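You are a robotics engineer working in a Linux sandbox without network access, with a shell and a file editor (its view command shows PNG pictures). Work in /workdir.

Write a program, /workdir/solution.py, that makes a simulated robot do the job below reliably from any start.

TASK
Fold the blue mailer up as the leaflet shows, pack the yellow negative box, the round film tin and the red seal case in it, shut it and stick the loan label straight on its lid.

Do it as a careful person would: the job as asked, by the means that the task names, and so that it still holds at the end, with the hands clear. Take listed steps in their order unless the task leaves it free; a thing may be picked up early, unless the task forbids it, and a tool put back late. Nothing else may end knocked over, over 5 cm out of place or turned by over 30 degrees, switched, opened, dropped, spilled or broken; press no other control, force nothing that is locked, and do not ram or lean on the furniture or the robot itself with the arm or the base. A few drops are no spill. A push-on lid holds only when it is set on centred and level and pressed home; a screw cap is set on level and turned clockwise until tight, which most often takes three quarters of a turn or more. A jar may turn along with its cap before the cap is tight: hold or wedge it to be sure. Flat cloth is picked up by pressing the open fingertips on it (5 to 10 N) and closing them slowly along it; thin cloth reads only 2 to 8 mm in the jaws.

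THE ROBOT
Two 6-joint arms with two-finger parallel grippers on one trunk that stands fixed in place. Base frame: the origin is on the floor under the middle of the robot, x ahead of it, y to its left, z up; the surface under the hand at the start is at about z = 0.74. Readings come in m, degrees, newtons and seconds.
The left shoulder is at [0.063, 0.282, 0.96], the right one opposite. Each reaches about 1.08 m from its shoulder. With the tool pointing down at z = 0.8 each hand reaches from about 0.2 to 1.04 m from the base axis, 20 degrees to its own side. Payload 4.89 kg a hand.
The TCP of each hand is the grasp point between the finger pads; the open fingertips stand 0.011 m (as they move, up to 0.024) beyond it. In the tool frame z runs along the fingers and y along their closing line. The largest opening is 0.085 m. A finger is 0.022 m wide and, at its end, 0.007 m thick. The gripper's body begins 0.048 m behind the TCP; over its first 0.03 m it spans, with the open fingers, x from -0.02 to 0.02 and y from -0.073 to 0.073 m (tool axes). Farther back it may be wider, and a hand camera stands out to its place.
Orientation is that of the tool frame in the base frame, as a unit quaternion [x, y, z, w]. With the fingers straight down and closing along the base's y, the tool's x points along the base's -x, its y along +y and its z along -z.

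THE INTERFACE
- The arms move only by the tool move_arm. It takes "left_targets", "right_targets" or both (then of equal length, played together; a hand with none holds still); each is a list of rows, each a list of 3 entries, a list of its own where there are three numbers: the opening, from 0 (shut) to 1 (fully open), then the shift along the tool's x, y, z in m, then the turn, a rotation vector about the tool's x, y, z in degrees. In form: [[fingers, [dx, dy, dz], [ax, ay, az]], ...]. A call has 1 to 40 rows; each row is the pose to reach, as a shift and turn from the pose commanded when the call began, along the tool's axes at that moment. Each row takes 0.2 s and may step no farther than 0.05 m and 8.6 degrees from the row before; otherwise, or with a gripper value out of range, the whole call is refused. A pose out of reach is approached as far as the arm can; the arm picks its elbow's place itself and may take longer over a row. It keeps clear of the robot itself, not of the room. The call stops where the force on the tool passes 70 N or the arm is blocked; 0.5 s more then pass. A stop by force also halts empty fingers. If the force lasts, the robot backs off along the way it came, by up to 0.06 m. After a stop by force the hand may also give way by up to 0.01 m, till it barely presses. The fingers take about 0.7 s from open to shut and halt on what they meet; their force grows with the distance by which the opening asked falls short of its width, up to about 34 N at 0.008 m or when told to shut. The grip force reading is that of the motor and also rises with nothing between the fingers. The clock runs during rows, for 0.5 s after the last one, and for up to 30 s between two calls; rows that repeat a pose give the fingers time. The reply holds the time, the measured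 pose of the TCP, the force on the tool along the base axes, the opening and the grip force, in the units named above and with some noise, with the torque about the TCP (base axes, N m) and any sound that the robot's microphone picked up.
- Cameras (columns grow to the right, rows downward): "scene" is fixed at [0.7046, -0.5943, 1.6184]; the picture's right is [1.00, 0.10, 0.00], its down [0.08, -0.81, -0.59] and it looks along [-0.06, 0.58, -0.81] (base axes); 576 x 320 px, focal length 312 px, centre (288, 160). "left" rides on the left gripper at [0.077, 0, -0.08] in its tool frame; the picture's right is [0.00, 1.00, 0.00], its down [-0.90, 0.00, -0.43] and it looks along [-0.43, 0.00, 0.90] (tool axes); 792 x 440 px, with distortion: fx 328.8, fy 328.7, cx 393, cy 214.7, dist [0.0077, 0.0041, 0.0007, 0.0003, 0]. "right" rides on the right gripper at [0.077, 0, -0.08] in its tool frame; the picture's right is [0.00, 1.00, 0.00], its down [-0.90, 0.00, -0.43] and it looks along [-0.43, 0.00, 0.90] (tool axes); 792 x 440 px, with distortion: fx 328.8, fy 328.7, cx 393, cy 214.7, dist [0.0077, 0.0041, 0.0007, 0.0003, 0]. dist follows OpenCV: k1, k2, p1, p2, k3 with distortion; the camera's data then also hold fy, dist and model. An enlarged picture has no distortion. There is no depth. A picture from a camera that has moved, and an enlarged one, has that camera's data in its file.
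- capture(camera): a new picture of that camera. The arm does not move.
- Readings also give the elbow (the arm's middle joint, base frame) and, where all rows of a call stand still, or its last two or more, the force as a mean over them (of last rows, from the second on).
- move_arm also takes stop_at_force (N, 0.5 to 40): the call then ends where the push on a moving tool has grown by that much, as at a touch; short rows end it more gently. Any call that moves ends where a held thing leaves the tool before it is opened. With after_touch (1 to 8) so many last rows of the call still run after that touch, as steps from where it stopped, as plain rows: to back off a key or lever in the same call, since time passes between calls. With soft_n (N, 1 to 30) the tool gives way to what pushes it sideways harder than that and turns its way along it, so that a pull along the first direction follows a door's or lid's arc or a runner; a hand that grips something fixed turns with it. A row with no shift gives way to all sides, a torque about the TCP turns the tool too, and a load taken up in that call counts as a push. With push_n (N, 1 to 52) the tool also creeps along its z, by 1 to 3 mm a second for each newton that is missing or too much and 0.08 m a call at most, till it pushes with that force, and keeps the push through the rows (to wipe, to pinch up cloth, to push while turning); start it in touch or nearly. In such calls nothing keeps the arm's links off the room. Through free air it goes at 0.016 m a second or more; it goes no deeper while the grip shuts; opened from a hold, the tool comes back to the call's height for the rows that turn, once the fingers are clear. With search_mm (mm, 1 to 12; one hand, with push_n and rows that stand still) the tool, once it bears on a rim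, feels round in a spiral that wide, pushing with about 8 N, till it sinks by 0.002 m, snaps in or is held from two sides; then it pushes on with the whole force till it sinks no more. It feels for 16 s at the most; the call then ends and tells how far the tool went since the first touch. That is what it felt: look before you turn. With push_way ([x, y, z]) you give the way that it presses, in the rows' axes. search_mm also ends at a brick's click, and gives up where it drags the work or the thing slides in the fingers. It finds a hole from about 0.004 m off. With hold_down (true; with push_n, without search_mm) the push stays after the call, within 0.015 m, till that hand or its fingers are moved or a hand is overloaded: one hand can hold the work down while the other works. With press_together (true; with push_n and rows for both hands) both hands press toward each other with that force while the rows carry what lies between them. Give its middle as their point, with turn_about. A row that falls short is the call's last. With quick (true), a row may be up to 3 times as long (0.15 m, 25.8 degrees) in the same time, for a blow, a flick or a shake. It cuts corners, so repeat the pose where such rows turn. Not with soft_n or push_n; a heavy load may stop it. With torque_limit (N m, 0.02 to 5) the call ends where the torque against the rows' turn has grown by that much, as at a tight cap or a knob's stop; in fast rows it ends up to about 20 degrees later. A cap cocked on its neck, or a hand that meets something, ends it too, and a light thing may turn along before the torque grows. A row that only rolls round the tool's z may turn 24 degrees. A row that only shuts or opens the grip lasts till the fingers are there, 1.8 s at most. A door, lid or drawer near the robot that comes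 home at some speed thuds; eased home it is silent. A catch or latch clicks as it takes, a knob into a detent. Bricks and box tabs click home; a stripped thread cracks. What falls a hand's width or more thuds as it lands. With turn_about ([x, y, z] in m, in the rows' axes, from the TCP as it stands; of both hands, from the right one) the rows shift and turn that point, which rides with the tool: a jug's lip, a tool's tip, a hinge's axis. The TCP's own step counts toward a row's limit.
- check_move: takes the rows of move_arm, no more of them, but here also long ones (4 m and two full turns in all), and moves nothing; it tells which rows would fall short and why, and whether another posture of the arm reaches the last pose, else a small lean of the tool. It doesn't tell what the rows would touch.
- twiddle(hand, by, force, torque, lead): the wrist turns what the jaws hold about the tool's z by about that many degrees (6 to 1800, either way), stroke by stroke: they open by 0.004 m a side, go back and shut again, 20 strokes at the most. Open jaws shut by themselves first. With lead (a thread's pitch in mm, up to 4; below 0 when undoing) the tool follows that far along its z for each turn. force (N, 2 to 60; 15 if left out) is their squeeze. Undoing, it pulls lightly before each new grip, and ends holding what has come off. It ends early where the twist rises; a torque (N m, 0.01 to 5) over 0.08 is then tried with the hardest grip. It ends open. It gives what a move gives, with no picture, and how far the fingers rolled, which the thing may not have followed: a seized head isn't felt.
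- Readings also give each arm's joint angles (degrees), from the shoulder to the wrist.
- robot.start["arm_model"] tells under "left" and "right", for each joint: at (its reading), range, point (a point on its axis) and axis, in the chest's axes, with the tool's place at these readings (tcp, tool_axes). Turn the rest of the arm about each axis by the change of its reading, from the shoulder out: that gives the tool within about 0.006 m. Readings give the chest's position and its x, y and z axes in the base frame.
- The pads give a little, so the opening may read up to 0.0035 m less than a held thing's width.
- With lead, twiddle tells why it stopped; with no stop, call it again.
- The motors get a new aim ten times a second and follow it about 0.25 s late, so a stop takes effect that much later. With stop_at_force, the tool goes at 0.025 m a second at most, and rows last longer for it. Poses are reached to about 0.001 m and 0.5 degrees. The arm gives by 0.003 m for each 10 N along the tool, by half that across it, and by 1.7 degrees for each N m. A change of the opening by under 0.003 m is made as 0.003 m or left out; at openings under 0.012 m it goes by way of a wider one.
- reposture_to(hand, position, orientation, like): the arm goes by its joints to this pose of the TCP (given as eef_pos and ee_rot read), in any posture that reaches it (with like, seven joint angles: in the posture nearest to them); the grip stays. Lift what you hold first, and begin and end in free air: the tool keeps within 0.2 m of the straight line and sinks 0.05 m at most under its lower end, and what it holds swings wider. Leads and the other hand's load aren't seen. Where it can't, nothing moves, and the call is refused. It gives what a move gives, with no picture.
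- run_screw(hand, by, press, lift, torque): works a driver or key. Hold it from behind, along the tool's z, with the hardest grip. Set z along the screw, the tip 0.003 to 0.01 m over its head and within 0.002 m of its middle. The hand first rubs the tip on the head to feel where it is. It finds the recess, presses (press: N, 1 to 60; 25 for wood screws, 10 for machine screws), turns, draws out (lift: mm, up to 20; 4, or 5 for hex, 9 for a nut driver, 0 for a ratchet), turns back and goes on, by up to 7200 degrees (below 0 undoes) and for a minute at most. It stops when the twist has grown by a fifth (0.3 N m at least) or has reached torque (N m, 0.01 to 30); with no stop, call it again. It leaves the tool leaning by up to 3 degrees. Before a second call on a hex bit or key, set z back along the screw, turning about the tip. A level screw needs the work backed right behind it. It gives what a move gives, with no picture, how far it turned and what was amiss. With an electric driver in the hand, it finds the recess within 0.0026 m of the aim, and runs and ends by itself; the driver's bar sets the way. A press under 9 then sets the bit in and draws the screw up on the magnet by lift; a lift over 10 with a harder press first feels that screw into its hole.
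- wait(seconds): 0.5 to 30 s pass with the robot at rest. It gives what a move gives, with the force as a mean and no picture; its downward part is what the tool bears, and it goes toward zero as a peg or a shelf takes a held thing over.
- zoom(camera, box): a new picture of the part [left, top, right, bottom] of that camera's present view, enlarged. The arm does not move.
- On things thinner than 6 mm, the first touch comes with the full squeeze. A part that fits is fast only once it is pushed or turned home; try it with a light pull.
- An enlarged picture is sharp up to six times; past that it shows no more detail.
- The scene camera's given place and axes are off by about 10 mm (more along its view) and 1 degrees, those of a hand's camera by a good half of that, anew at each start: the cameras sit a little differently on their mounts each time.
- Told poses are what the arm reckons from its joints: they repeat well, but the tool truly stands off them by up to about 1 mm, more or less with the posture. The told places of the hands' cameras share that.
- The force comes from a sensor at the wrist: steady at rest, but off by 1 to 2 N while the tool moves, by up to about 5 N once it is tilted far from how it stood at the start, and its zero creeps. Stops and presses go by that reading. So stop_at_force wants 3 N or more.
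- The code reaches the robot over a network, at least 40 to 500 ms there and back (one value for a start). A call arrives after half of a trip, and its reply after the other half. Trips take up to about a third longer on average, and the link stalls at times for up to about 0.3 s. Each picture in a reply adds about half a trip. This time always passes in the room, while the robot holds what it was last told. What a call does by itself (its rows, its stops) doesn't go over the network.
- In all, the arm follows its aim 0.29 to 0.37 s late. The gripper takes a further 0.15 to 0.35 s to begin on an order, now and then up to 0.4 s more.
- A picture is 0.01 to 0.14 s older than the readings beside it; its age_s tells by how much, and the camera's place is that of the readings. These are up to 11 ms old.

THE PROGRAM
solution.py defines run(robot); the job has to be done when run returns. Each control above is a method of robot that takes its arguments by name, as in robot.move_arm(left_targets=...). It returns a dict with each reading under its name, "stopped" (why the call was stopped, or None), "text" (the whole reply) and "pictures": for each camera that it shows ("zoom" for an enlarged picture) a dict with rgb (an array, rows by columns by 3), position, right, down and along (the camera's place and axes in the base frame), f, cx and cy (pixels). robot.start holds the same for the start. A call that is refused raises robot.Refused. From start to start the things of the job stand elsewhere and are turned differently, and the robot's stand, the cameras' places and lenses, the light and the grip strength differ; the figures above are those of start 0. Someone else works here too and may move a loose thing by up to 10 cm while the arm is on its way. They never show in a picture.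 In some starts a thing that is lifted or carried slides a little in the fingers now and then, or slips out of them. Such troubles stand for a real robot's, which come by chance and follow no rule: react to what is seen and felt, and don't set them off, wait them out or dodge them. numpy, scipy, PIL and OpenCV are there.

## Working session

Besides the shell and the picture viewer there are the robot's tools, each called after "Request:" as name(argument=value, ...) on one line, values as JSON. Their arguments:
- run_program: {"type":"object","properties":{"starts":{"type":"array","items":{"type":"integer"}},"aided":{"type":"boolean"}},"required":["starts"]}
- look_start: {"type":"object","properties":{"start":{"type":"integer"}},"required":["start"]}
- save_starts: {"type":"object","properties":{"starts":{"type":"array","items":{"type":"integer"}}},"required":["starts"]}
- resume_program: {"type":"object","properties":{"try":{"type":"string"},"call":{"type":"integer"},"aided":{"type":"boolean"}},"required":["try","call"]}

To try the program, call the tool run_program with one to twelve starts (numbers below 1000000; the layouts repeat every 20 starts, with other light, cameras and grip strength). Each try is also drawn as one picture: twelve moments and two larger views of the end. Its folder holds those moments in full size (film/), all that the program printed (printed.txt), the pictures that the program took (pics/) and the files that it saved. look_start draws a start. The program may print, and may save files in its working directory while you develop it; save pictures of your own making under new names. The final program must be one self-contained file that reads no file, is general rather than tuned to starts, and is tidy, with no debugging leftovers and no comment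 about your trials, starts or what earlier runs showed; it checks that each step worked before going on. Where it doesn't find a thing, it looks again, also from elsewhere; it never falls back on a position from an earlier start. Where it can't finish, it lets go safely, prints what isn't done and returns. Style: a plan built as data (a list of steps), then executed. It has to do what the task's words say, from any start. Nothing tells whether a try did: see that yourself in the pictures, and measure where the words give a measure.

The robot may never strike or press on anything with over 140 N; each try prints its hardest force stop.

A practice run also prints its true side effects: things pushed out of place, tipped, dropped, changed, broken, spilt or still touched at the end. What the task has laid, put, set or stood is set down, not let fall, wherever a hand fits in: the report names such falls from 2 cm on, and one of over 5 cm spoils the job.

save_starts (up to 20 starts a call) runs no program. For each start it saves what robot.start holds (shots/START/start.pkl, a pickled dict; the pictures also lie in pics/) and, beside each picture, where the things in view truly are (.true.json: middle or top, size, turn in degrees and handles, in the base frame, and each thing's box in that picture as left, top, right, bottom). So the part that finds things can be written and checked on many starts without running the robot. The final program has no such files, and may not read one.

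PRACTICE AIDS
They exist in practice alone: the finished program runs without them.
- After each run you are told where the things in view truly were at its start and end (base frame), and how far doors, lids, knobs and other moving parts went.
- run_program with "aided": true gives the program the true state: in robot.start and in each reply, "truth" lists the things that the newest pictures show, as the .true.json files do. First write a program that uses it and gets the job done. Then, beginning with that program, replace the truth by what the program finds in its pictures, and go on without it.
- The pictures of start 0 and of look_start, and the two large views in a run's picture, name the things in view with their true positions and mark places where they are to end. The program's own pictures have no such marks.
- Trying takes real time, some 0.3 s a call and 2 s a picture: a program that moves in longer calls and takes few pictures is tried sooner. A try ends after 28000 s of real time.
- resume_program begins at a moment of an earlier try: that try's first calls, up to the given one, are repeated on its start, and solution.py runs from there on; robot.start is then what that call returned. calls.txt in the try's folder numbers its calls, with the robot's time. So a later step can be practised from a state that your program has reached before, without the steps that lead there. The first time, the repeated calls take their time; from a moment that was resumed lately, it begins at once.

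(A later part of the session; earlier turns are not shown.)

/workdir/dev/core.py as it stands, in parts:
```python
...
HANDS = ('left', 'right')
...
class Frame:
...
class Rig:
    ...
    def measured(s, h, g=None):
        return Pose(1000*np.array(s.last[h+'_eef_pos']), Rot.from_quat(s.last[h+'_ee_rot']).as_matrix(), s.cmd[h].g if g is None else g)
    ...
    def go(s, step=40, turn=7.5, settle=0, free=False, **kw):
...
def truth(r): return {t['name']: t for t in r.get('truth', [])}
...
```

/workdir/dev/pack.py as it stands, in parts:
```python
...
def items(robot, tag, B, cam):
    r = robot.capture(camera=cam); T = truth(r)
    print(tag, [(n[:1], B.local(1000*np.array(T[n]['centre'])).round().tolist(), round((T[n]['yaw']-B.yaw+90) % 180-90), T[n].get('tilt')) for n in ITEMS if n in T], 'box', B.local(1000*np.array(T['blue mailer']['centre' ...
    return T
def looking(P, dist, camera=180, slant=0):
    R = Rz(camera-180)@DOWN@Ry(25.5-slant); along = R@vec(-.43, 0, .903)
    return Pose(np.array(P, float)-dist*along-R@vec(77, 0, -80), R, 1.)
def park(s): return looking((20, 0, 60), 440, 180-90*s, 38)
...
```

```bash
cd /workdir; cat dev/model.py; python3 dev/lay.py; tail -40 solution.py
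```

```text
import math, pickle, numpy as np, cv2
from scipy.spatial.transform import Rotation as Rot
from scipy.spatial import cKDTree
DOWN = np.array([[-1., 0, 0], [0, 1, 0], [0, 0, -1]])
def Rz(d): return Rot.from_euler('z', d, degrees=True).as_matrix()
def Ry(d): return Rot.from_euler('y', d, degrees=True).as_matrix()
def Rx(d): return Rot.from_euler('x', d, degrees=True).as_matrix()
def tiplen(g): return float(np.interp(g, [0, .25, .5, .75, 1], [23.6, 23.6, 22, 17.6, 10.6]))
def sym(p): return p+[(x, -y) for x, y in p[::-1]]
PAN = {'base': (None, None, None, sym([(-61.5, 108.3), (61.5, 108.3)])),
 'front': ('base', (-61.5, 0), (-1, 0), sym([(-124.3, 105), (-61.5, 105)])),
 'back': ('base', (61.5, 0), (1, 0), sym([(61.5, 105), (124.5, 105)])),
 'lid': ('back', (124.5, 0), (1, 0), sym([(124.5, 98), (244, 98)])),
 'flap': ('lid', (244, 0), (1, 0), sym([(244, 92), (282, 92), (295, 86), (300, 73)]))}
for n, s in (('L', 1), ('R', -1)):
    m = lambda p: [(x, s*y) for x, y in p]
    PAN[n+'fear'] = ('front', (0, s*104.7), (0, s), m([(-64, 104.7), (-64, 160), (-67, 162.7), (-107, 162.7), (-119.5, 138), (-122, 104.7)]))
    PAN[n+'bear'] = ('back', (0, s*104.7), (0, s), m([(64, 104.7), (64, 160), (67, 162.7), (107, 162.7), (119.5, 138), (122, 104.7)]))
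    PAN[n+'outer'] = ('base', (0, s*108.3), (0, s), m([(-62.5, 108.3), (-62.5, 171.4), (62.5, 171.4), (62.5, 108.3)]))
    PAN[n+'top'] = (n+'outer', (0, s*171.4), (0, s), m([(-58, 171.4), (-58, 178), (58, 178), (58, 171.4)]))
    PAN[n+'inner'] = (n+'top', (0, s*178), (0, s), m([(-58, 178), (-55.5, 240), (55.5, 240), (58, 178)]))
    PAN[n+'wing'] = ('lid', (0, s*97.3), (0, s), m([(127, 97.3), (129, 108), (140, 123), (157, 138), (178, 151), (218, 151), (237, 97.3)]))
def frames(A):
    F = {}
    for n, (par, o, d, poly) in PAN.items():
        if par is None: F[n] = (np.eye(3), np.zeros(3)); continue
        o = np.array([*o, 1.5]); R = Rot.from_rotvec(np.cross([*d, 0], [0, 0, 1])*math.radians(A.get(n, 0))).as_matrix()
        Rp, tp = F[par]; F[n] = (Rp@R, Rp@(o-R@o)+tp)
    return F
def polys(A):
    F = frames(A); return {n: np.array([(x, y, 1.5) for x, y in PAN[n][3]])@F[n][0].T+F[n][1] for n in PAN}
def polydist(P, poly):
    poly = np.array(poly, float); a = poly; b = np.roll(poly, -1, 0); e = b-a
    w = P[:, None, :2]-a; t = np.clip((w*e).sum(-1)/np.maximum((e*e).sum(-1), 1e-9), 0, 1)
    d = np.linalg.norm(w-t[..., None]*e, axis=-1).min(1)
    cr = e[:, 0]*w[..., 1]-e[:, 1]*w[..., 0]
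    inside = (cr >= 0).all(1) | (cr <= 0).all(1)
    return np.hypot(np.where(inside, 0, d), P[:, 2]-1.5)-1.5
def boxdist(P, A):
    F = frames(A); return {n: polydist((P-F[n][1])@F[n][0], PAN[n][3]) for n in PAN}
def prism(poly, hx, step=3):
    pts = []
    for a, b in zip(poly, poly[1:]+poly[:1]):
        n = max(1, int(math.dist(a, b)/step))
        for k in range(n):
            y, z = np.array(a)+(np.array(b)-a)*k/n
            pts += [(x, y, z) for x in np.linspace(-hx, hx, max(2, int(2*hx/step)+1))]
    return np.array(pts)
_H = {}
def handpts(g):
    """tool frame, mm; returns points and a flag for the pads"""
    g = round(g, 2)
    if g in _H: return _H[g]
    w = 42.5*g; L = tiplen(g); ky = np.interp(g, [0, .5, 1], [62, 67, 70]); kz = -np.interp(g, [0, .5, 1], [62, 76, 90])
    P, pad = [], []
    for s in (1, -1):
        p = prism([(s*w, L), (s*(w+4.5), L), (s*(w+10), L-6), (s*(w+10), L-37), (s*w, L-37)], 11, 2.5); P.append(p); pad += [True]*len(p)
        p = prism([(s*(w+10), L-37), (s*(w+31), L-45), (s*ky, kz), (s*36, -85), (s*8, -48), (s*(w+3), L-40)], 16, 4); P.append(p); pad += [False]*len(p)
    q = [prism([(-20, -48), (20, -48), (40, -75), (38, -100), (-38, -100), (-40, -75)], 20, 6)]
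    q.append(np.array([(38*math.cos(a), 38*math.sin(a), -z) for a in np.linspace(0, 6.283, 24) for z in range(100, 316, 10)]))
    q.append(prism([(-22, -83), (22, -83), (22, -120), (-22, -120)], 12, 6)+[-42, 0, 0])
    q.append(prism([(-22, -82), (22, -82), (22, -115), (-22, -115)], 17, 6)+[82, 0, 0])
    q.append(prism([(-15, -105), (15, -105), (15, -125), (-15, -125)], 14, 6)+[52, 0, 0])
    for p in q: P.append(p); pad += [False]*len(p)
    _H[g] = np.vstack(P), np.array(pad); return _H[g]
def place(tip, R, g=0, off=(0, 0)):
    return np.array(tip, float)-R@[off[0], off[1], tiplen(g)], R, g
def hand(pose):
    p, R, g = pose; P, pad = handpts(g); return P@R.T+p, pad
ARM = pickle.load(open('/workdir/shots/0/start.pkl', 'rb'))['arm_model']
J = [0, 1, 3, 4, 5, 6]
def fk(h, q):
    m = ARM[h]; R = np.eye(3); t = np.array([0, 0, .96]); pts = []; ax = []
    for j, a in zip(J, q):
        o = np.array(m['point'][j]); w = np.array(m['axis'][j]); w = w/np.linalg.norm(w)
        pts.append(R@o+t); ax.append(R@w)
        Rj = Rot.from_rotvec(w*math.radians(a-m['at'][j])).as_matrix(); t = R@(o-Rj@o)+t; R = R@Rj
    return R@m['tcp']+t, R@np.array(m['tool_axes']).T, np.array(pts), np.array(ax)
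def ik(h, p, R, q=None):
    q = np.array([ARM[h]['at'][j] for j in J] if q is None else q, float)
    for it in range(150):
        p0, R0, pts, ax = fk(h, q); e = np.r_[p-p0, 0.3*Rot.from_matrix(R@R0.T).as_rotvec()]
        if np.linalg.norm(e) < 1e-4: break
        Jm = np.vstack([np.cross(ax, p0-pts).T, 0.3*ax.T]); d = np.degrees(np.linalg.solve(Jm.T@Jm+1e-4*np.eye(6), Jm.T@e))
        q += d*min(1, 8/abs(d).max()); q[2] = max(q[2], 2)
    return q, np.linalg.norm(e)
def links(h, q):
    p, R, pts, ax = fk(h, q); n = ax[1]*np.sign(ax[1]@(pts[2]-pts[1]))
    w1 = pts[3]; w2 = pts[4]; w3 = p-R[:, 2]*.242; el = pts[2]
    return [(pts[1], el-n*.133, .058), (el-n*.16, el+n*.06, .06), (el, w1, .045), (w1+n*.045, w2-n*.02, .042), (w2-(w3-w2)*.65, w3, .042)]
def linkpts(h, q):
    return np.array([(*(a+(b-a)*t), r) for a, b, r in links(h, q) for t in np.linspace(0, 1, 14)])
def report(tag, A, c=(0.6, 0, 0), q0={}, **H):
    """clearances (mm): hand to panels (pads apart), table, other hand; joint angles"""
    out = [tag]; W = {}; Q = {}; Rw = Rz(c[2]); o = np.array([c[0], c[1], .74])
    for h, pose in H.items():
        P, pad = hand(pose); D = boxdist(P, A)
        body = sorted((d[~pad].min(), n) for n, d in D.items())[:2]; pads = sorted((d[pad].min(), n) for n, d in D.items())[:2]
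        q, e = ik(h, o+Rw@pose[0]/1000, Rw@pose[1], q0.get(h)); Q[h] = q; L = linkpts(h, q); L = np.c_[(L[:, :3]-o)@Rw*1000, L[:, 3]*1000]
        W[h] = np.vstack([np.c_[P, 0*P[:, 0]], L]); la = min((d-L[:, 3]).min() for d in boxdist(L[:, :3], A).values())
        f = lambda v: ' '.join('%s %.0f' % (n, d) for d, n in v)
        out.append('%s: pad[%s] body[%s] z %.0f arm %.0f q %s%s' % (h[0], f(pads), f(body), P[~pad, 2].min(), la, q.round().astype(int).tolist(), ' UNREACH %.3f' % e if e > 1e-3 else ''))
    if len(W) == 2:
        a, b = W['left'], W['right']; hb = b[:, 3] == 0
        d1 = (cKDTree(b[hb, :3]).query(a[:, :3])[0]-a[:, 3]).min()
        d2 = (np.linalg.norm(a[:, None, :3]-b[None, ~hb, :3], axis=-1)-a[:, None, 3]-b[None, ~hb, 3]).min()
        out.append('gap %.0f' % min(d1, d2))
    print(' | '.join(out)); return Q
def draw(A, H, S=1.3):
    ims = []
    for U, V, u0, v0 in (((1, 0, 0), (0, 0, -1), 170, 330), ((0, -1, 0), (0, 0, -1), 250, 330), ((0, -1, 0), (-1, 0, 0), 250, 200)):
        im = np.full((int(340*S), int(500*S) if u0 == 250 else int(420*S), 3), 255, np.uint8); pr = lambda P: np.int32(np.c_[P@U+u0, P@V+v0]*S)
        for pose, col in zip(H, ((0, 0, 220), (0, 150, 0))):
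            for u, v in pr(hand(pose)[0]): cv2.circle(im, (int(u), int(v)), 0, col)
        for P in polys(A).values(): cv2.polylines(im, [pr(P)], True, (255, 60, 0), 1)
        ims.append(im)
    return np.hstack(ims)
def lean(toward, by, cam):
    """tool leaning its top by `by` deg toward azimuth `toward`; camera at azimuth `cam` before leaning"""
    return Rz(toward)@Ry(by)@Rz(-toward)@Rz(cam-180)@DOWN
 0 box  624  -36  -22 | n tray  618  321   92 |  label  660 -345  -94
 1 box  696   64   37 | n tray  690  395  -90 | feeder  775 -293  -84 |  label  739 -297  -84
 2 box  551  -99  -19 | n tray  590  245  -90 |  label  625 -392 -126
 3 box  468   39  -11 | n tray  540  395  -90 |  label  574 -287  -91
 4 box  612   18   30 | n tray  590  345  -90 |  label  579 -391  -71
 5 box  672    7  -17 | n tray  718  389   54 | feeder  774 -331  -88 |  label  737 -332  -88
 6 box  654  -52   -4 | n tray  640  295  -90 |  label  679 -428  -93
 7 box  617  -91   26 | n tray  640  295  -90 | feeder  691 -426  -78 |  label  655 -434  -78
 8 box  539  -15  -21 | n tray  590  345  -90 |  label  619 -337  -83
 9 box  568  -66  -41 | n tray  506  351  -31 |  label  582 -382  -94
10 box  623    6   -6 |  label  730 -295  -63
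11 box  552  132  -32 | n tray  516  463   11 |  label  592 -265  -97
12 box  455    9   -8 |  label  564 -357  -93
13 box  656  -49  -20 | n tray  690  345  -90 |  label  704 -366  -89
14 box  561  -51  -48 | n tray  540  245  -90 | feeder  592 -463  -84 |  label  555 -467  -84
15 box  566  -48  -12 | n tray  628  276  -92 |  label  536 -405  -94
16 box  681 -129   16 | n tray  740  245  -90 |  label  720 -472 -103
17 box  647    0   11 | n tray  690  345  -90 |  label  711 -365  -76
18 box  524  107   13 | n tray  555  451   77 |  label  574 -291  -65
19 box  661   99   -8 | n tray  669  490    7 | feeder  710 -233  -74 |  label  674 -244  -74
    R, t = hinged(name, A); return R@[X, Y, Z]+t, -R[:, 2]
def push(name, X, Y, R, g=0, **A):
    P, n = spot(name, X, Y, **A); return against(P, R, n, g)
ITEMS = {'yellow negative box': (48, (3.5, -30), -64), 'round film tin': (56, (26, 30), 62), 'red seal case': (46, (-8, 2), None)}
def items(robot, tag, B, cam):
    r = robot.capture(camera=cam); T = truth(r)
    print(tag, [(n[:1], B.local(1000*np.array(T[n]['centre'])).round().tolist(), round((T[n]['yaw']-B.yaw+90) % 180-90), T[n].get('tilt')) for n in ITEMS if n in T], 'box', B.local(1000*np.array(T['blue mailer']['centre'])) if 'blue mailer' in T else '')
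    return T
def looking(P, dist, camera=180, slant=0):
    R = Rz(camera-180)@DOWN@Ry(25.5-slant); along = R@vec(-.43, 0, .903)
    return Pose(np.array(P, float)-dist*along-R@vec(77, 0, -80), R, 1.)
def park(s): return looking((20, 0, 60), 440, 180-90*s, 38)
def pack(robot, rig, B, n):
    w, (X, Y), Y2 = ITEMS[n]; h = 'left'
    rig.go(left=looking(vec(620, 330, 745), 330, 120, 10)); t = items(robot, 'tray', B, h)[n]
    F = Frame(t['centre'][0]*1000, t['centre'][1]*1000, (t['yaw']+100) % 180-100, 745); R = lean(180, 20, 180); g = (w+16)/85
    p = against((0, 0, 2.5), R, g=w/85)
    rig.go(left=F([shifted(p, 70*UP, g)])); robot.capture(camera=h)
    rig.go(left=F(p._replace(g=g)), step=15); rig.go(left=F(p._replace(g=(w-10)/85)), settle=2)
    print('grip', rig.width(h), rig.last['left_grasp_force']); robot.capture(camera=h)
    rig.by(h, 90*UP, step=15); q = against((X, Y, 5.5), R, g=w/85)._replace(g=rig.cmd[h].g)
    rig.go(left=B([shifted(q, vec(-10, 250-Y, 85)), shifted(q, 85*UP)]), step=25); items(robot, 'over', B, h); robot.capture(camera='right')
    print(rig.go(left=B(shifted(q, 6*UP)), step=10, stop_at_force=5), rig.touch(h, -12*UP), B.local(rig.measured(h)).p-q.p)
    rig.go(left=shifted(rig.cmd[h], .5*UP, (w+7)/85), settle=3); rig.by(h, 85*UP, step=15); items(robot, 'up', B, h)
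    if Y2:
        s = np.sign(Y2); P = lambda y, z: against((X, y-s*(w/2+10), z), R)
        rig.go(left=B([P(Y-6*s, 90), P(Y-6*s, 90), P(Y-6*s, 90), P(Y-6*s, 6)]), step=15)
        rig.go(left=B([P(Y2, 6), P(Y2, 6), P(Y2-5*s, 6), P(Y2-5*s, 100)]), step=8); items(robot, 'pushed', B, h)
    rig.go(left=B(tip_at((-10, 250, 130), R, 1.)))
def run(robot):
    rig = Rig(robot); log = []
    def shot(tag, *hands):
        for h in hands:
            r = robot.capture(camera=h); log.append(dict(tag=tag, hand=h, pic=r['pictures'][h], truth=truth(r), pos=r[h+'_eef_pos'], rot=r[h+'_ee_rot']))
    rig.go(left=looking((610, 210, 740), 500, 180, 5), right=looking((610, -210, 740), 500, 180, 5)); shot('wide', *HANDS)
    T = {k: v for e in log for k, v in e['truth'].items()}; m = T['blue mailer']; B = Frame(m['centre'][0]*1000, m['centre'][1]*1000, 0)
    rig.go(left=B(park(1)), right=B(park(-1))); shot('park', *HANDS)
    t = 1000*np.array(T['round film tin']['centre']); l = 1000*np.array(T['loan label']['centre'])
    rig.go(left=looking(t, 300, 135, 10), right=looking(l, 240, 225, 10)); shot('near', *HANDS)
    pickle.dump(log, open('log.pkl', 'wb'))
```

View /workdir/start0/pics/000_scene.png

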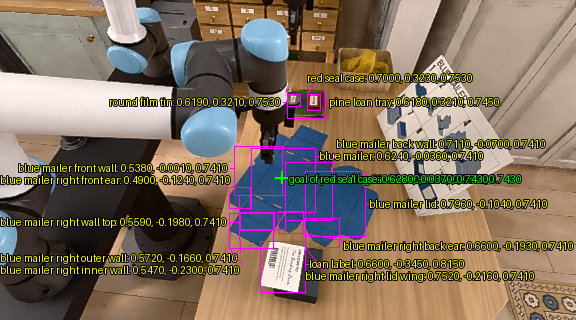

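```bash
cd /workdir; cat dev/core.py dev/pack.py - > solution.py <<'EOF'
def run(robot):
    rig = Rig(robot); log = []
    def shot(tag, *hands):
        for h in hands:
            r = robot.capture(camera=h); log.append(dict(tag=tag, hand=h, pic=r['pictures'][h], truth=truth(r), pose=tuple(rig.measured(h))))
    rig.go(left=looking((610, 210, 740), 500, 180, 5), right=looking((610, -210, 740), 500, 180, 5)); shot('wide', *HANDS)
    T = {k: v for e in log for k, v in e['truth'].items()}; m = T['blue mailer']; B = Frame(m['centre'][0]*1000, m['centre'][1]*1000, 0)
    rig.go(left=B(park(1)), right=B(park(-1))); shot('park', *HANDS)
    t = 1000*np.array(T['round film tin']['centre']); l = 1000*np.array(T['loan label']['centre'])
    rig.go(left=looking(t, 300, 135, 10), right=looking(l, 240, 225, 10)); shot('near', *HANDS)
    pickle.dump(log, open('log.pkl', 'wb'))
EOF
```

```text
(no output)
```

Request:
run_program(starts=[19], aided=true)

```text
start 19: the program ran to its end; ended at 9 s after 9 calls; force stops 0; side effects: none; picture: runs/042_start19/film.png
truly, at the start (base frame, m): blue mailer middle [0.661, 0.099, 0.741], turned -98.0 degrees; yellow negative box middle [0.659, 0.569, 0.753], turned 7.0 degrees; blue mailer inside top [0.665, 0.099, 0.743], turned -98.0 degrees; round film tin middle [0.669, 0.489, 0.753], turned 7.0 degrees; red seal case middle [0.679, 0.408, 0.753], turned 7.0 degrees; loan label middle [0.674, -0.244, 0.815], turned -74.0 degrees; blue mailer right front ear middle [0.552, -0.019, 0.741], turned to -0.0 degrees (shut 90.0, open 0.0); blue mailer right outer wall middle [0.641, -0.039, 0.741], turned to 0.0 degrees (shut 90.0, open 0.0); blue mailer right wall top middle [0.637, -0.074, 0.741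], turned to 0.0 degrees (shut 90.0, open 0.0); blue mailer right inner wall middle [0.632, -0.108, 0.741], turned to 0.0 degrees (shut 90.0, open 0.0); pine loan tray middle [0.669, 0.49, 0.745], turned 7.0 degrees; blue mailer front wall middle [0.569, 0.112, 0.741], turned to 0.0 degrees (shut 90.0, open 0.0); blue mailer right back ear middle [0.733, -0.045, 0.741], turned to 0.0 degrees (shut 90.0, open 0.0); blue mailer left front ear middle [0.588, 0.243, 0.741], turned to -0.0 degrees (shut 90.0, open 0.0); label feeder middle [0.71, -0.233, 0.777], turned -74.0 degrees; blue mailer left inner wall middle [0.69, 0.306, 0.741], turned to 0.0 degrees (shut 90.0, open 0.0)
truly, at the end (base frame, m): blue mailer middle [0.661, 0.099, 0.741], turned -98.0 degrees; yellow negative box middle [0.659, 0.569, 0.753], turned 7.0 degrees; round film tin middle [0.669, 0.489, 0.753], turned 7.0 degrees; red seal case middle [0.679, 0.408, 0.753], turned 7.0 degrees; loan label middle [0.674, -0.244, 0.815], turned -74.0 degrees; label feeder middle [0.71, -0.233, 0.777], turned -74.0 degrees; pine loan tray middle [0.669, 0.49, 0.745], turned 7.0 degrees; blue mailer right inner wall middle [0.632, -0.108, 0.741], turned to 0.0 degrees (shut 90.0, open 0.0); blue mailer right wall top middle [0.637, -0.074, 0.741], turned to 0.0 degrees (shut 90.0, open 0.0); blue mailer left inner wall middle [0.69, 0.306, 0.741], turned to 0.0 degrees (shut 90.0, open 0.0); blue mailer right back ear middle [0.733, -0.045, 0.741], turned to 0.0 degrees (shut 90.0, open 0.0); blue mailer right outer wall middle [0.641, -0.039, 0.741], turned to 0.0 degrees (shut 90.0, open 0.0); blue mailer left wall top middle [0.685, 0.272, 0.741], turned to 0.0 degrees (shut 90.0, open 0.0); red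 patch lead middle [0.856, -0.4, 0.743]; blue mailer right lid wing middle [0.828, -0.046, 0.741], turned to 0.0 degrees (shut 90.0, open 0.0); blue mailer left outer wall middle [0.68, 0.238, 0.741], turned to 0.0 degrees (shut 90.0, open 0.0)
truly, parts that move: blue mailer right front ear turns from 90 (shut) to 0 (open) degrees: -0 at the start, -0 to -0 on the way, -0 at the end; blue mailer right outer wall turns from 90 (shut) to 0 (open) degrees: 0 at the start, 0 to 0 on the way, 0 at the end; blue mailer right wall top turns from 90 (shut) to 0 (open) degrees: 0 at the start, 0 to 0 on the way, 0 at the end; blue mailer right inner wall turns from 90 (shut) to 0 (open) degrees: 0 at the start, 0 to 0 on the way, 0 at the end; blue mailer front wall turns from 90 (shut) to 0 (open) degrees: 0 at the start, 0 to 0 on the way, 0 at the end; blue mailer right back ear turns from 90 (shut) to 0 (open) degrees: 0 at the start, 0 to 0 on the way, 0 at the end; blue mailer left front ear turns from 90 (shut) to 0 (open) degrees: -0 at the start, -0 to -0 on the way, -0 at the end; blue mailer left inner wall turns from 90 (shut) to 0 (open) degrees: 0 at the start, 0 to 0 on the way, 0 at the end
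```

```bash
cd /workdir; ls runs/042_start19 runs/042_start19/pics; python3 dev/mont.py view/a.png 2 0.9 runs/042_start19/pics/*[1-9]_*.png; cat dev/mont.py
```

```text
runs/042_start19:
calls.txt
film
film.png
log.pkl
pics
printed.txt
solution.py

runs/042_start19/pics:
000_left.json
000_left.png
000_right.json
000_right.png
000_scene.json
000_scene.png
002_left.json
002_left.png
003_right.json
003_right.png
006_left.json
006_left.png
007_right.json
007_right.png
009_left.json
009_left.png
010_right.json
010_right.png
import sys,cv2,numpy as np,os
def mont(files,out,cols=2,rot=False,scale=1.0,label=True):
    ims=[]
    for f in files:
        im=cv2.imread(f)
        if rot: im=im[::-1,::-1].copy()
        if scale!=1: im=cv2.resize(im,None,fx=scale,fy=scale,interpolation=cv2.INTER_AREA if scale<1 else cv2.INTER_CUBIC)
        if label: cv2.putText(im,os.path.basename(f)[:-4],(4,16),0,0.5,(0,255,255),1)
        ims.append(im)
    H=max(i.shape[0] for i in ims);W=max(i.shape[1] for i in ims)
    ims=[cv2.copyMakeBorder(i,0,H-i.shape[0],0,W-i.shape[1],0) for i in ims]
    while len(ims)%cols: ims.append(np.zeros_like(ims[0]))
    cv2.imwrite(out,np.vstack([np.hstack(ims[r:r+cols]) for r in range(0,len(ims),cols)]))
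if __name__=='__main__':
    a=sys.argv[1:]
    rot='-r' in a; a=[x for x in a if x!='-r']
    mont(a[3:],a[0],int(a[1]),rot,float(a[2]))
```

View /workdir/view/a.png

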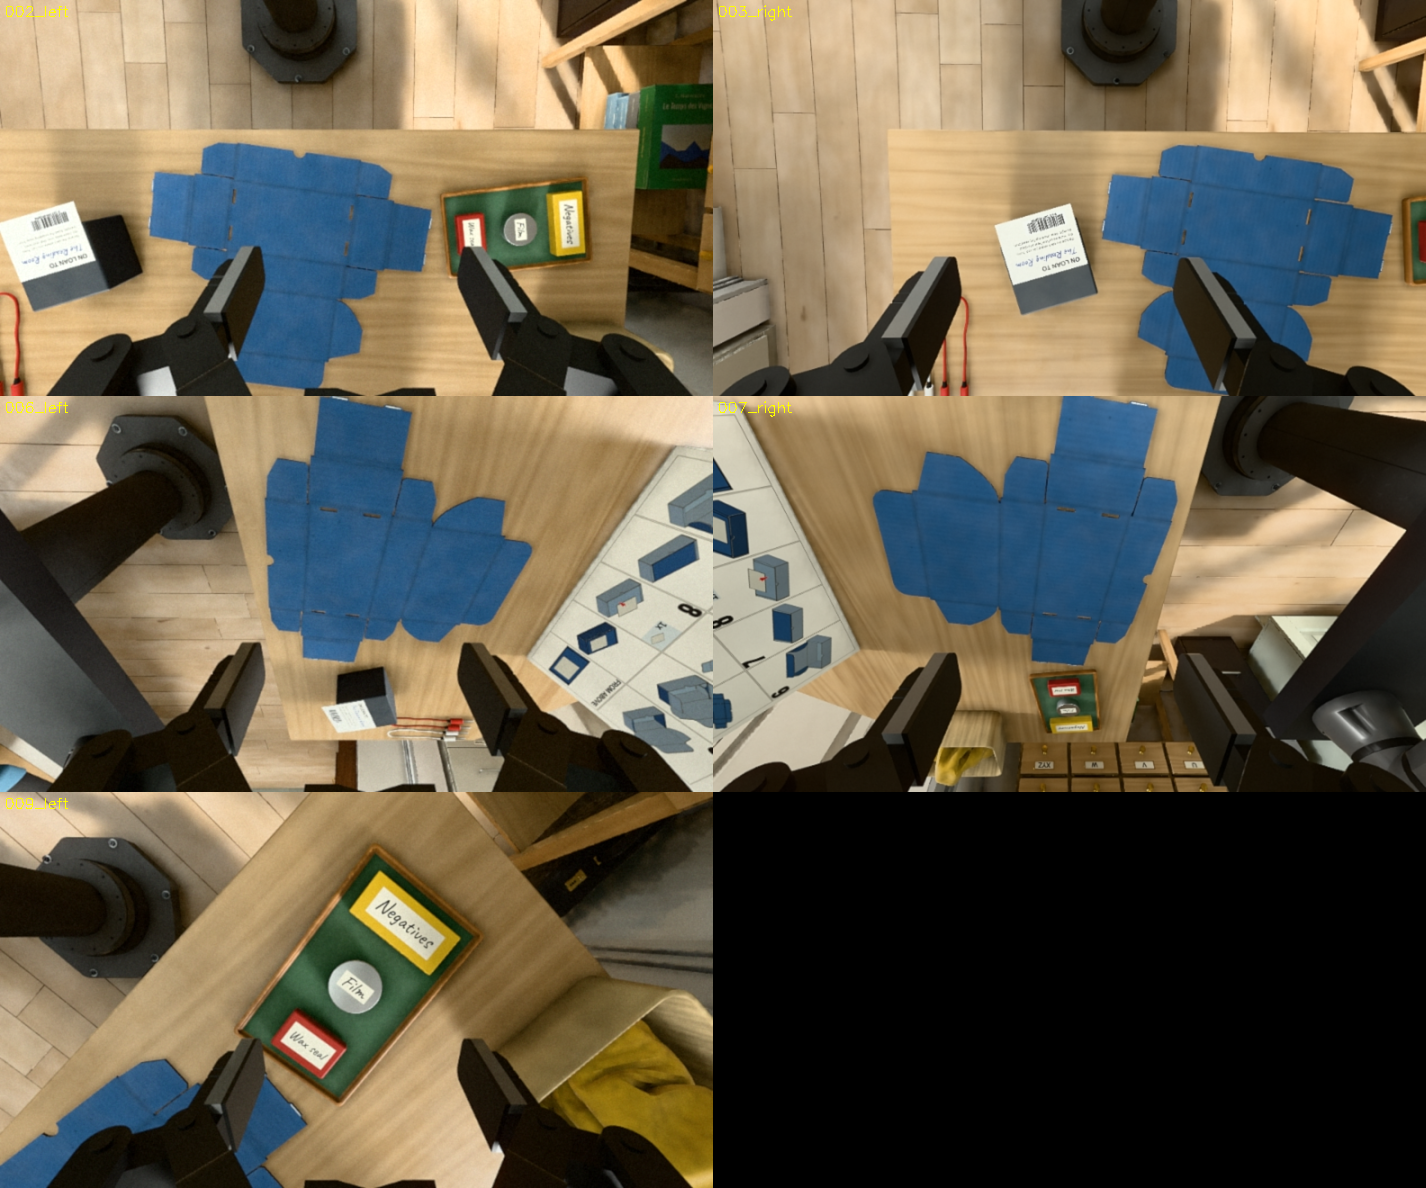

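```bash
cd /workdir; ls runs | tr '\n' ' '; echo; for r in 018 026; do echo == $r; cut -c1-170 runs/${r}_start6/printed.txt | head -70; done
```

```text
002_start0 003_start0 004_start6 005_start6 006_start6 007_start6 008_start6 009_start19 010_start6 011_start6 012_start6 013_start6 014_start6 015_start6 016_start6 017_start6 018_start6 019_start6 020_start6 021_start6 022_start6 023_start6 024_start6 025_start6 026_start6 027_start6 028_start6 029_start6 030_start6 031_start6 032_start6 033_start6 034_start6 035_start6 036_start6 037_start6 038_start6 039_start6 040_start6 041_start0 041_start1 041_start2 041_start3 041_start4 041_start5 041_start6 041_start7 041_start8 041_start9 042_start19 
== 018
ears [603. -51. 741.] -2.0 0 back 69 front 79 Lbear 84 Lfear 89 Rbear 87 Rfear 88
85 [-0.8  0.2 -0.1]  front 84
90 [-1.1 -0.4 -0.2]  front 90
95 [-4.3  0.2  0.3] [604. -51. 741.] -3.0 0 front 92
99 [-7.1  2.1  1.9] [606. -51. 741.] -4.0 0 
front up  front 86 lid -14
behind  flap 25
60 [0.1 0.3 0.7]  back 72 flap 26
72 [0.2 0.3 1.2]  back 82
82 [-0.   0.8  1.4]  back 92
88 [1.7 0.3 2.4]  lid -5
94 [2.  0.8 3. ]  lid 7
99 [8.  2.8 1.9] [604. -51. 741.] -3.0 0 lid 13
back up  back 85 lid 3
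pry True True z -0.2 edge err [-1.  -1.3 -0.3] F [-1.   3.  -0.4]
    [ 0.7 16.9  0.3]    [-0.6 14.1  0.6]    [-1.  13.5  2.1]    [-0.2  9.1  2.2]    [-0.5  7.3  3.8]    [-1.2  4.9  4.1]
pried [604. -53. 741.] -3.0 0 Linner 52 Ltop 12
rest  Linner 22 Ltop -1
((0, 22), (0, 30), (2, 42)) [-0.6  2.3  0.7]  Linner 38 Ltop 6
((6, 52), (12, 55)) [-1.   1.6  0.2]  Linner 48 Louter 10 Ltop 11
((20, 55), (30, 55)) [ 0.2  1.9 -0.1]  Linner 50 Louter 26 Ltop 12
45 55 [-0.7  1.4  0.6]  Louter 42
60 55 [0.2 1.3 0.6]  Linner 48 Louter 58 Ltop 11
75 55 [0.6 0.7 0.7]  Louter 74
90 55 [-0.6  0.4  1.5]  back 84 Lbear 90 Lfear 90 Linner 46 Louter 90 Ltop 9
90 80 [0.2 1.3 1.6]  Linner 65 Ltop 14
90 100 [0.3 0.7 2.2]  Linner 85
90 120 [ 0.6 -0.1  2. ]  Linner 105 Ltop 13
0.55 47.199999999999996 0.1 [-0.7  0.2  1.6] []  Linner 116 Louter 89 Ltop 10
0.45 38.4 0.2 [ 0.6 -0.7  1.6] []  Linner 129
0.35 30.0 1.2 [-0.2 -1.9  3.5] []  Linner 137 Louter 90 Ltop 14
0.25 22.0 3.4 [ 2.5 -6.  -0.4] []  Linner 131 Ltop 31
0.16 14.0 1.5 [ 0.5 -4.  -0.7] [] [604. -52. 741.] -2.0 0 back 84 Linner 124 Ltop 48
0 9.2 23.4 [-1.  -1.7  0.3] []  Linner 122 Ltop 57
done  Lbear 85 Lfear 89 Linner 76 Ltop 26
== 026
left done [629. -54. 741.] -3.0 0 back 88 front 88 Lbear 90 Lfear 90 Linner 88 Louter 90 Ltop 91 Rbear 87 Rfear 88
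pry True True z 0.4 edge err [0.5 2.5 0.4] F [ 1.  -1.6 -0.5]
    [  0.4 -14.7  -0.6]    [  0.3 -13.6   0.1]    [  0.3 -12.3   1.1]    [  2.5 -10.3   3. ]    [ 0.9 -6.5  2.7]    [ 2.1 -3.1  1.9]
pried [633. -52. 741.] -4.0 0 Rinner 53 Rtop 14
rest  Rinner 23 Rtop 0
((0, 22), (0, 30), (2, 42)) [-1.4 -1.9  0.2]  Rinner 36 Router 1 Rtop 6
((6, 52), (12, 55)) [ 0.7 -1.6  0.1]  Rinner 47 Router 10 Rtop 10
((20, 55), (30, 55)) [ 0.3 -2.   0.1]  Rinner 50 Router 25 Rtop 12
[ 2.9 -0.1  2.4]rolled  Rfear 90 Rinner 105 Router 90
0.55 47.2 0.5 [ 3.3 -0.8  0.9]
0.45 37.2 0.6 [3.3 0.6 1.7]
0.35 29.2 1.2 [1.6 0.8 3.8]
0.25 22.8 5.2 [2.9 0.6 4.8]
0.16 17.6 12.8 [ 3.  -0.5  4.5]
0.115 11.6 6.3 [ 1.5 -3.4  8. ]
14 10.8 [ 1.8 -2.   6.5] [  15.8 -106.1   17.1] False [632. -55. 741.] -3.0 0 Rbear 90 Rinner 121 Rtop 57
9 10.0 [ 3.4 -3.2 15.5] [  15.4 -105.5   14.8] False [630. -53. 742.] -2.0 0 Rinner 111 Rtop 69
6 10.0 [ 2.1 -4.  20.3] [  15.6 -105.3   13.8] True  front 89 Rinner 100 Rtop 80
done [630. -53. 741.] -2.0 0 Rtop 79
end  
```

```bash
cd /workdir; for r in 015 029 030; do echo == $r; cut -c1-150 runs/${r}_start6/printed.txt | head -75; done; tail -n 12 runs/029_start6/solution.py | cut -c1-200; ls -l --time-style=full-iso runs/015_start6/pics | sed -n '2p;$p'; tail -n 2 runs/015_start6/calls.txt
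```

```text
== 015
drag F [-0.9  0.2  4.9] [-2.3  0.4  8.1]
drag F [2.9 0.2 5.3] [ 1.5 -0.7  7. ]
dragged [600. -49. 742.] 0.0 0 
hold [-3.6  4.  29.5]
pry True True z 0.1 edge err [ 0.3 -1.1 -0.1] F [ 3.2  0.  -0.8]
    [18.5 -1.9 -1.6]    [17.4 -2.  -1.4]    [18.6 -2.2 -0.6]    [20.4 -1.6  0.6]    [11.7 -4.6  1. ]
pried [599. -50. 741.] -1.0 0 lid 1 tuckflap 33
rest [599. -50. 741.] -1.0 0 tuckflap 12
edge [-3.3  0.1  0.5]
(12, 18, 24) [4.4 1.2 0. ] [599. -50. 741.] -1.0 0 lid 2 tuckflap 18
(30, 37, 45) [9.8 0.6 1.9] [599. -50. 741.] -1.0 0 lid 4 tuckflap 35
(55, 65, 75) [ 4.1 -0.9  2.3] [599. -50. 741.] -1.0 0 tuckflap 69
(82, 90) [ 2.9 -1.5  1.2] [599. -50. 741.] -1.0 0 tuckflap 84
pinch 3.2 18.1 [-2.7 -1.7  1.6]
 [599. -50. 741.] -1.0 0 tuckflap 89
10 [-3.   0.1 -1.2] [599. -50. 741.] -1.0 0 back 6 lid 5 tuckflap 78
20 [-2.6  1.2 -3. ] [599. -50. 742.] -1.0 0 back 14 lid 9 tuckflap 66
35 [-2.   1.4 -3.8] [599. -50. 742.] -1.0 0 back 27 lid 11 tuckflap 51
50 [-0.9  1.3 -3.4] [600. -50. 742.] -1.0 0 back 42 lid 10 tuckflap 37
65 [ 0.6  3.9 -3.1] [600. -50. 742.] -1.0 0 back 58 lid 9 tuckflap 26
80 [ 2.2  4.8 -2.3] [600. -51. 742.] -1.0 0 back 74 lid 8 tuckflap 19
95 [ 3.5  7.8 -0.6] [600. -51. 741.] -1.0 0 back 90 lid 7 tuckflap 13
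105 [ 4.7  8.5 -0.6] [600. -51. 742.] -1.0 0 back 100 lid 7 tuckflap 9
115 [ 5.4 11.2 -0.8] [601. -51. 742.] -1.0 0 back 111 lid 6 tuckflap 4
rest [601. -51. 741.] -1.0 0 back 50 tuckflap 34
60 [-0.2 -0.1 -0.4]  [601. -51. 741.] -1.0 0 back 59 lid 1 tuckflap 35
75 [-0.2 -0.1 -0.6]  [601. -51. 741.] -1.0 0 back 74 lid 2 tuckflap 34
90 [-0.8  0.3 -0.6]  [601. -51. 741.] -1.0 0 back 88 lid 3 tuckflap 34
97 [-1.1  0.1  0.1]  [601. -51. 741.] -1.0 0 back 95 lid 4 tuckflap 34
102 [-0.8  0.9  0.4]  [601. -51. 741.] -1.0 0 back 100 lid 4 tuckflap 34
105 [-0.6  0.1  0.9]  [601. -51. 741.] -1.0 0 back 104 lid 1 tuckflap 34
115 [0.6 0.5 0.4]  [601. -51. 741.] -1.0 0 back 113 lid 1
130 [0.6 0.1 3.4]  [601. -51. 741.] -1.0 0 back 128 lid -1 tuckflap 32
140 [6.4 0.8 3.8]  [601. -51. 741.] -1.0 0 back 136 lid -8 Rbackear -2 tuckflap 20
150 [13.3  0.7  8.5]  [600. -51. 741.] -2.0 0 back 141 lid -18 Rbackear -13 tuckflap 24
160 [16.5 -0.9 13. ]  [600. -52. 741.] -2.0 0 back 147 lid -27 Rbackear -28 tuckflap 24
170 [12.1 -0.7 15.5]  [600. -52. 741.] -2.0 0 back 154 lid -39 Rbackear -53 tuckflap 24
back done [600. -52. 741.] -2.0 0 back 80 lid -14 Rbackear -26
   sync left [ 1.7  0.3 -2.2]
front [600. -51. 741.] -2.0 0 back 80 Lbackear -26 lid -14 Rbackear -26
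pry True True z 0.2 edge err [-0.2 -0.6  0.6] F [-2.   0.6 -0.3]
    [-12.6  -0.8   2.2]    [-11.3  -1.8  -1.6]    [-10.8  -1.8  -2.3]    [-12.   -2.7  -1.1]    [-0.1 -0.4 -0.3]
pried [603. -51. 741.] -1.0 0 back 79 front 6 Lbackear -26 lid -14 Rbackear -26
rest [603. -52. 741.] -1.0 0 back 79 front 6 Lbackear -26 lid -14 Rbackear -26
edge [3.4 0.4 0.4]
(12, 18, 24) [-5.1 -0.7 -2. ] [603. -52. 741.] -1.0 0 back 79 front 18 Lbackear -26 lid -14 Rbackear -26
(30, 37, 45) [-11.7  -0.5   3. ] [603. -52. 741.] -1.0 0 back 79 front 39 Lbackear -26 lid -14 Rbackear -26
(55, 65) [-6.7  0.4  2.7] [603. -52. 741.] -1.0 0 back 79 front 63 Lbackear -26 lid -14 Rbackear -26
80 [-3.3  1.2 -0.9]  [603. -52. 741.] -1.0 0 back 79 front 75 Lbackear -26 lid -14 Rbackear -26
100 [-3.5  2.  -0.6]  [603. -52. 741.] -1.0 0 back 79 front 95 Lbackear -26 lid -14 Rbackear -26
120 [-2.1  1.3  0.9]  [603. -52. 741.] -1.0 0 back 79 front 115 Lbackear -26 lid -14 Rbackear -26
135 [-2.9  0.8  1.6]  [603. -52. 741.] -1.0 0 back 79 front 131 Lbackear -26 lid -14 Rbackear -26
148 [-6.5  0.2  6. ]  [603. -52. 741.] -1.0 0 back 79 front 142 Lbackear -26 lid -14 Rbackear -26 Rfrontear -16
158 [-9.4  0.1 11.2]  [603. -52. 741.] -1.0 0 back 79 front 150 Lbackear -26 Lfrontear -36 lid -14 Rbackear -26 Rfrontear -36
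168 [-7.7  0.2 11.1]  [603. -52. 741.] -1.0 0 back 79 front 158 Lbackear -26 Lfrontear -67 lid -14 Rbackear -26 Rfrontear -65
   sync left [ 0.4 -1.2 -3.1]
front done [601. -52. 741.] -1.0 0 back 78 front 85 Lbackear -26 lid -14 Rbackear -26 Rfrontear -31 tuckflap 25
ears [601. -52. 741.] -1.0 0 back 78 front 85 Lbackear -26 lid -14 Rbackear -26 Rfrontear -31 tuckflap 25
   sync right [-0.4  1.2  1.6]
(-15, 15, 45) [-1.8 -0.6 -0.2]  [601. -52. 741.] -1.0 0 back 78 front 91 Lbackear -26 Lfrontear -32 Rfrontear 40
(70, 90) [-0.6 -1.3  0.4]  [601. -52. 741.] -1.0 0 back 78 front 92 Lbackear -26 Lfrontear -32 Rbackear -26 Rfrontear 92
(110, 130) [-0.3 -1.4  0.5]  [602. -52. 741.] -1.0 0 back 78 front 88 Lbackear -26 Lfrontear -32 Rbackear -26 Rfrontear 127
(145,) [-0.1 -0.9  0.7]  [602. -52. 741.] -1.0 0 back 78 front 85 Lbackear -26 Lfrontear -32 Rbackear -26 Rfrontear 140
(160,) [ 0.2 -1.4  0.4]  [602. -52. 741.] -1.0 0 back 78 front 82 Lbackear -26 Lfrontear -32 Rbackear -26 Rfrontear 155
(175,) [ 0.5 -0.6 -0.1]  [602. -52. 741.] -1.0 0 back 78 front 80 Lbackear -26 Lfrontear -32 Rbackear -26 Rfrontear 171
front ear [602. -52. 741.] -1.0 0 back 78 front 80 Lbackear -26 Lfrontear -32 Rfrontear 88
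[-2.2  1.4  0.4]  [601. -50. 741.] -2.0 0 back 80 front 80 Lbackear -24 Lfrontear -31 Rbackear -9
[-0.9  0.5  0.5]  [601. -50. 741.] -2.0 0 back 80 front 80 Lbackear -24 Lfrontear -31 Rbackear 19
[-0.3 -0.6 -0.3]  [601. -50. 741.] -2.0 0 back 81 front 80 Lfrontear -31 Rbackear 45 Rfrontear 88
[ 1.5 -1.   0.9]  [601. -50. 741.] -2.0 0 back 82 front 80 Lfrontear -31 Rbackear 70 Rfrontear 88
[ 1.3 -1.4  0.2]  [601. -50. 741.] -2.0 0 back 82 front 80 Lfrontear -31 Rbackear 88 Rfrontear 88
[ 1.1 -1.1  0.1]  [601. -50. 741.] -2.0 0 back 81 front 80 Lbackear -24 Lfrontear -31 Rbackear 106 Rfrontear 88
[ 0.8 -1.5  0.6]  [601. -50. 741.] -2.0 0 back 79 front 80 Lbackear -24 Lfrontear -31 Rbackear 126 Rfrontear 88
[ 1.3 -1.1  0.1]  [601. -50. 741.] -2.0 0 back 78 front 80 Lbackear -24 Lfrontear -31 Rbackear 141 Rfrontear 88
[ 1.2 -1.2  0.5]  [601. -50. 741.] -2.0 0 back 78 front 80 Lbackear -24 Lfrontear -31 Rbackear 155 Rfrontear 88
== 029
wings [629. -53. 741.] -2.0 0 Lbear 90 Linner 88 Lwing 90 Louter 90 Ltop 91 lid -2 Rwing 90 Rtop 79 flap 23
[ 0.1 -0.2 -5.8]
39 [ 0.5 -0.4  1.9]  [629. -53. 742.] -2.0 0 back 90 front 89 Lfear 90 flap 36
60 [-0.4 -0.3  2.5]   flap 57
80 [-0.8 -0.4  3.4]   flap 77
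(-2, 92, 45, 5) [-1.1 -1.   3.8]   back 89 lid -6 flap 93
(5, 102, 35, 10) [-0.6  0.2  3. ]  [629. -53. 741.] -2.0 0 lid -4 flap 103
(15, 110, 30, 15) [-0.2 -0.5  4.2]  [629. -53. 742.] -2.0 0 lid 3 flap 105
(30, 114, 28, 20) [ 0.7 -0.9  3.8]   lid 16 flap 107
(45, 116, 28, 25) [ 1.1 -0.3  2.5]   back 91 lid 24 flap 112
(57, 118, 28, 30) [ 2.5 -0.   0. ]   lid 2 flap 64
(66, 118, 26, 30) [ 2.2 -0.3  0. ]   
(73, 118, 24, 30) [ 2.2 -0.2  0.3]   
off [ 2.3 -0.5 -0.1]   
up [ 1.8 -0.4 -0.4]   
85 [-0.4 -0.4  1.9]   lid 0 flap 87
False89 [-1.2 -1.   2.3]   flap 95
False92 [-1.  -0.7  2.8]   lid 2 flap 102
False95 [-0.9  0.4  3.3]  [629. -54. 741.] -2.0 0 flap 107
up [ 0.1 -0.1 -0.4]  [629. -54. 742.] -2.0 0 flap 64
   sync left [-0.7 -2.1 -1.7]
end [ 0.1 -0.1 -0.3]  [629. -55. 741.] -2.0 0 
end  Rfear 90 Rinner 100 Router 90
== 030
wings [629. -55. 741.] -2.0 0 Linner 88 Lwing 90 Louter 90 Ltop 91 Rfear 90 Rwing 90 Router 90 Rtop 79 flap 64
[ 0.1 -0.4 -4.7]
(0, 95, 31) [-1.1 -0.2  4.1] False  [629. -55. 742.] -2.0 0 back 90 front 90 lid 2 flap 89
(5, 108, 30) [-1.4 -1.8  5.6] False   lid 7 flap 103
(18, 110, 30) [-1.6 -0.1  5.6] False  [629. -55. 741.] -2.0 0 lid 20 flap 108
(30, 110, 30) [-2.4 -1.5  5.2] False   lid 31 flap 110
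(45, 110, 30) [ 0.2 -0.4  3. ] False   back 91 lid 40 flap 111
(58, 112, 29) [0.1 0.1 3.9] False   Lfear 90 lid 53 flap 112
(66, 112, 28) [-0.2 -0.8  4.2] False   lid 61 flap 111
(72, 112, 26) [-1.  -1.2  4.5] False   lid 68 flap 109
(73, 22, 45) [ 5.6 -0.8  2. ] False   flap 103
(75, 10, 55) [3.2 0.6 2. ] False   lid 71
(80, 0, 60) [ 1.4 -0.7  2.1] False   lid 77 flap 100
(86, -5, 60) [-1.   0.8  2.2] False   lid 83 flap 96
(90, -5, 60) [-0.3 -0.   2.2] False   lid 87 flap 92
(92, -5, 60) [0.4 0.1 2.9] False   lid 90 flap 90
(94, -5, 60) [-0.1 -0.3  4. ] False   lid 91 flap 88
up [ 0.3 -0.2 -1. ] False  [629. -55. 742.] -2.0 0 
end [ 0.5 -0.5 -1. ] False  [629. -55. 741.] -2.0 0 
end  Rinner 100
    rig.by('right', B.R@vec(-22, 0, 2), step=6); say('off')
    rig.by('right', 70*UP); say('up')
    rig.go(right=B([push('lid', 228, Y-30, DOWN, back=88, lid=l) for l in (45, 60, 70, 80, 85)]), step=10); say('85')
    for l in (89, 92, 95):
        rig.go(right=B(push('lid', 228, Y-30, DOWN, back=88, lid=l)), step=4, settle=1); print('click' in rig.last['text'], end=''); say(l)
    rig.by('right', 70*UP, step=10); say('up'); release(rig, 'left', 60); robot.wait(seconds=5); say('end')
def run(robot):
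    rig = Rig(robot)
    r = state(robot, 'wings'); B = true_frame(r)
    tuck(robot, rig, B, dict(flap=23, lid=-2))
    rig.go(left=B(tip_at((-60, 260, 160), DOWN, 1.)), right=B(tip_at((-60, -260, 160), DOWN, 1.)))
    B = true_frame(state(robot, 'end')); zoomat(robot, B.o+[0, 0, 80], 230)
-rw-r--r-- 1 agent agent    269 1970-01-01 00:00:00.000000000 +0000 000_left.json
-rw-r--r-- 1 agent agent 232697 1970-01-01 00:00:00.000000000 +0000 190_zoom.png
174 206.4 s zoom
175 209.3 s move_arm
```

```bash
cd /workdir; ls runs/032_start6/pics | grep png | tr '\n' ' '; f=$(ls runs/032_start6/pics/*right.png | tail -1); echo $f; python3 -c "
import cv2,glob
fs=sorted(glob.glob('runs/032_start6/pics/*right.png'))
im=cv2.imread(fs[-1]); cv2.imwrite('view/a.png',cv2.resize(im[20:330,200:620],None,fx=2.6,fy=2.6,interpolation=cv2.INTER_CUBIC))"; cat runs/042_start19/pics/002_left.json; python3 -c "
import pickle
L=pickle.load(open('runs/042_start19/log.pkl','rb'))
print({k:v for k,v in L[0]['pic'].items() if k!='rgb'})
for n in ('blue mailer','yellow negative box','round film tin','red seal case','loan label','label feeder','pine loan tray','blue mailer front wall'):
    for e in L:
        if n in e['truth']: print(e['truth'][n]); break
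print(sorted({n for e in L for n in e['truth']}))"
```

```text
424_zoom.png 425_scene.png 428_right.png 429_left.png 431_left.png 433_left.png 436_left.png 439_left.png 440_right.png 446_left.png 449_left.png 452_left.png 454_left.png 457_left.png 461_left.png 462_right.png 467_left.png 470_left.png 474_left.png 476_left.png 479_left.png 482_left.png 483_right.png 488_left.png 492_left.png 493_right.png runs/032_start6/pics/493_right.png
{"position": [0.5653, 0.2101, 1.2382], "right": [0.0043, 1.0, -0.0014], "down": [0.9959, -0.0043, 0.0902], "along": [0.0902, -0.0018, -0.9959], "f": 328.8, "cx": 393.0, "cy": 214.7, "fy": 328.7, "dist": [0.0077, 0.0041, 0.0007, 0.0003, 0], "model": "radial", "age_s": 0.035}{'position': array([0.5653, 0.2101, 1.2382]), 'right': array([ 0.0043,  1.    , -0.0014]), 'down': array([ 0.9959, -0.0043,  0.0902]), 'along': array([ 0.0902, -0.0018, -0.9959]), 'f': 328.8, 'cx': 393.0, 'cy': 214.7, 'fy': 328.7, 'dist': array([0.0077, 0.0041, 0.0007, 0.0003, 0.    ]), 'model': 'radial', 'age_s': 0.035}
{'name': 'blue mailer', 'centre': [0.661, 0.099, 0.741], 'size': [0.216, 0.123, 0.003], 'yaw': -98.0, 'tilt': 0, 'foot_top_z': [0.74, 0.743]}
{'name': 'yellow negative box', 'centre': [0.659, 0.569, 0.753], 'size': [0.105, 0.048, 0.017], 'yaw': 7.0, 'tilt': 0, 'foot_top_z': [0.745, 0.762]}
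{'name': 'round film tin', 'centre': [0.669, 0.489, 0.753], 'size': [0.056, 0.056, 0.017], 'yaw': 7.0, 'tilt': 0, 'foot_top_z': [0.745, 0.762]}
{'name': 'red seal case', 'centre': [0.679, 0.408, 0.753], 'size': [0.07, 0.046, 0.016], 'yaw': 7.0, 'tilt': 0, 'foot_top_z': [0.745, 0.761]}
{'name': 'loan label', 'centre': [0.674, -0.244, 0.815], 'size': [0.114, 0.092, 0.0], 'yaw': -74.0, 'tilt': 0, 'foot_top_z': [0.814, 0.816]}
{'name': 'label feeder', 'centre': [0.71, -0.233, 0.777], 'size': [0.12, 0.118, 0.075], 'yaw': -74.0, 'tilt': 0, 'foot_top_z': [0.74, 0.815]}
{'name': 'pine loan tray', 'centre': [0.669, 0.49, 0.745], 'size': [0.15, 0.25, 0.011], 'yaw': 7.0, 'tilt': 0, 'foot_top_z': [0.74, 0.751]}
{'name': 'blue mailer front wall', 'centre': [0.569, 0.112, 0.741], 'moves': 'turns', 'axis': [0.14, 0.99, 0.0], 'pivot': [0.6, 0.108, 0.741], 'now': 0.0, 'shut_open': [90.0, 0.0]}
['blue mailer', 'blue mailer front wall', 'blue mailer inside', 'blue mailer left back ear', 'blue mailer left front ear', 'blue mailer left inner wall', 'blue mailer left outer wall', 'blue mailer left wall top', 'blue mailer right back ear', 'blue mailer right inner wall', 'blue mailer right lid wing', 'blue mailer right outer wall', 'blue mailer right wall top', 'label feeder', 'loan label', 'pine loan tray', 'red patch lead', 'red seal case', 'round film tin', 'yellow negative box']
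```

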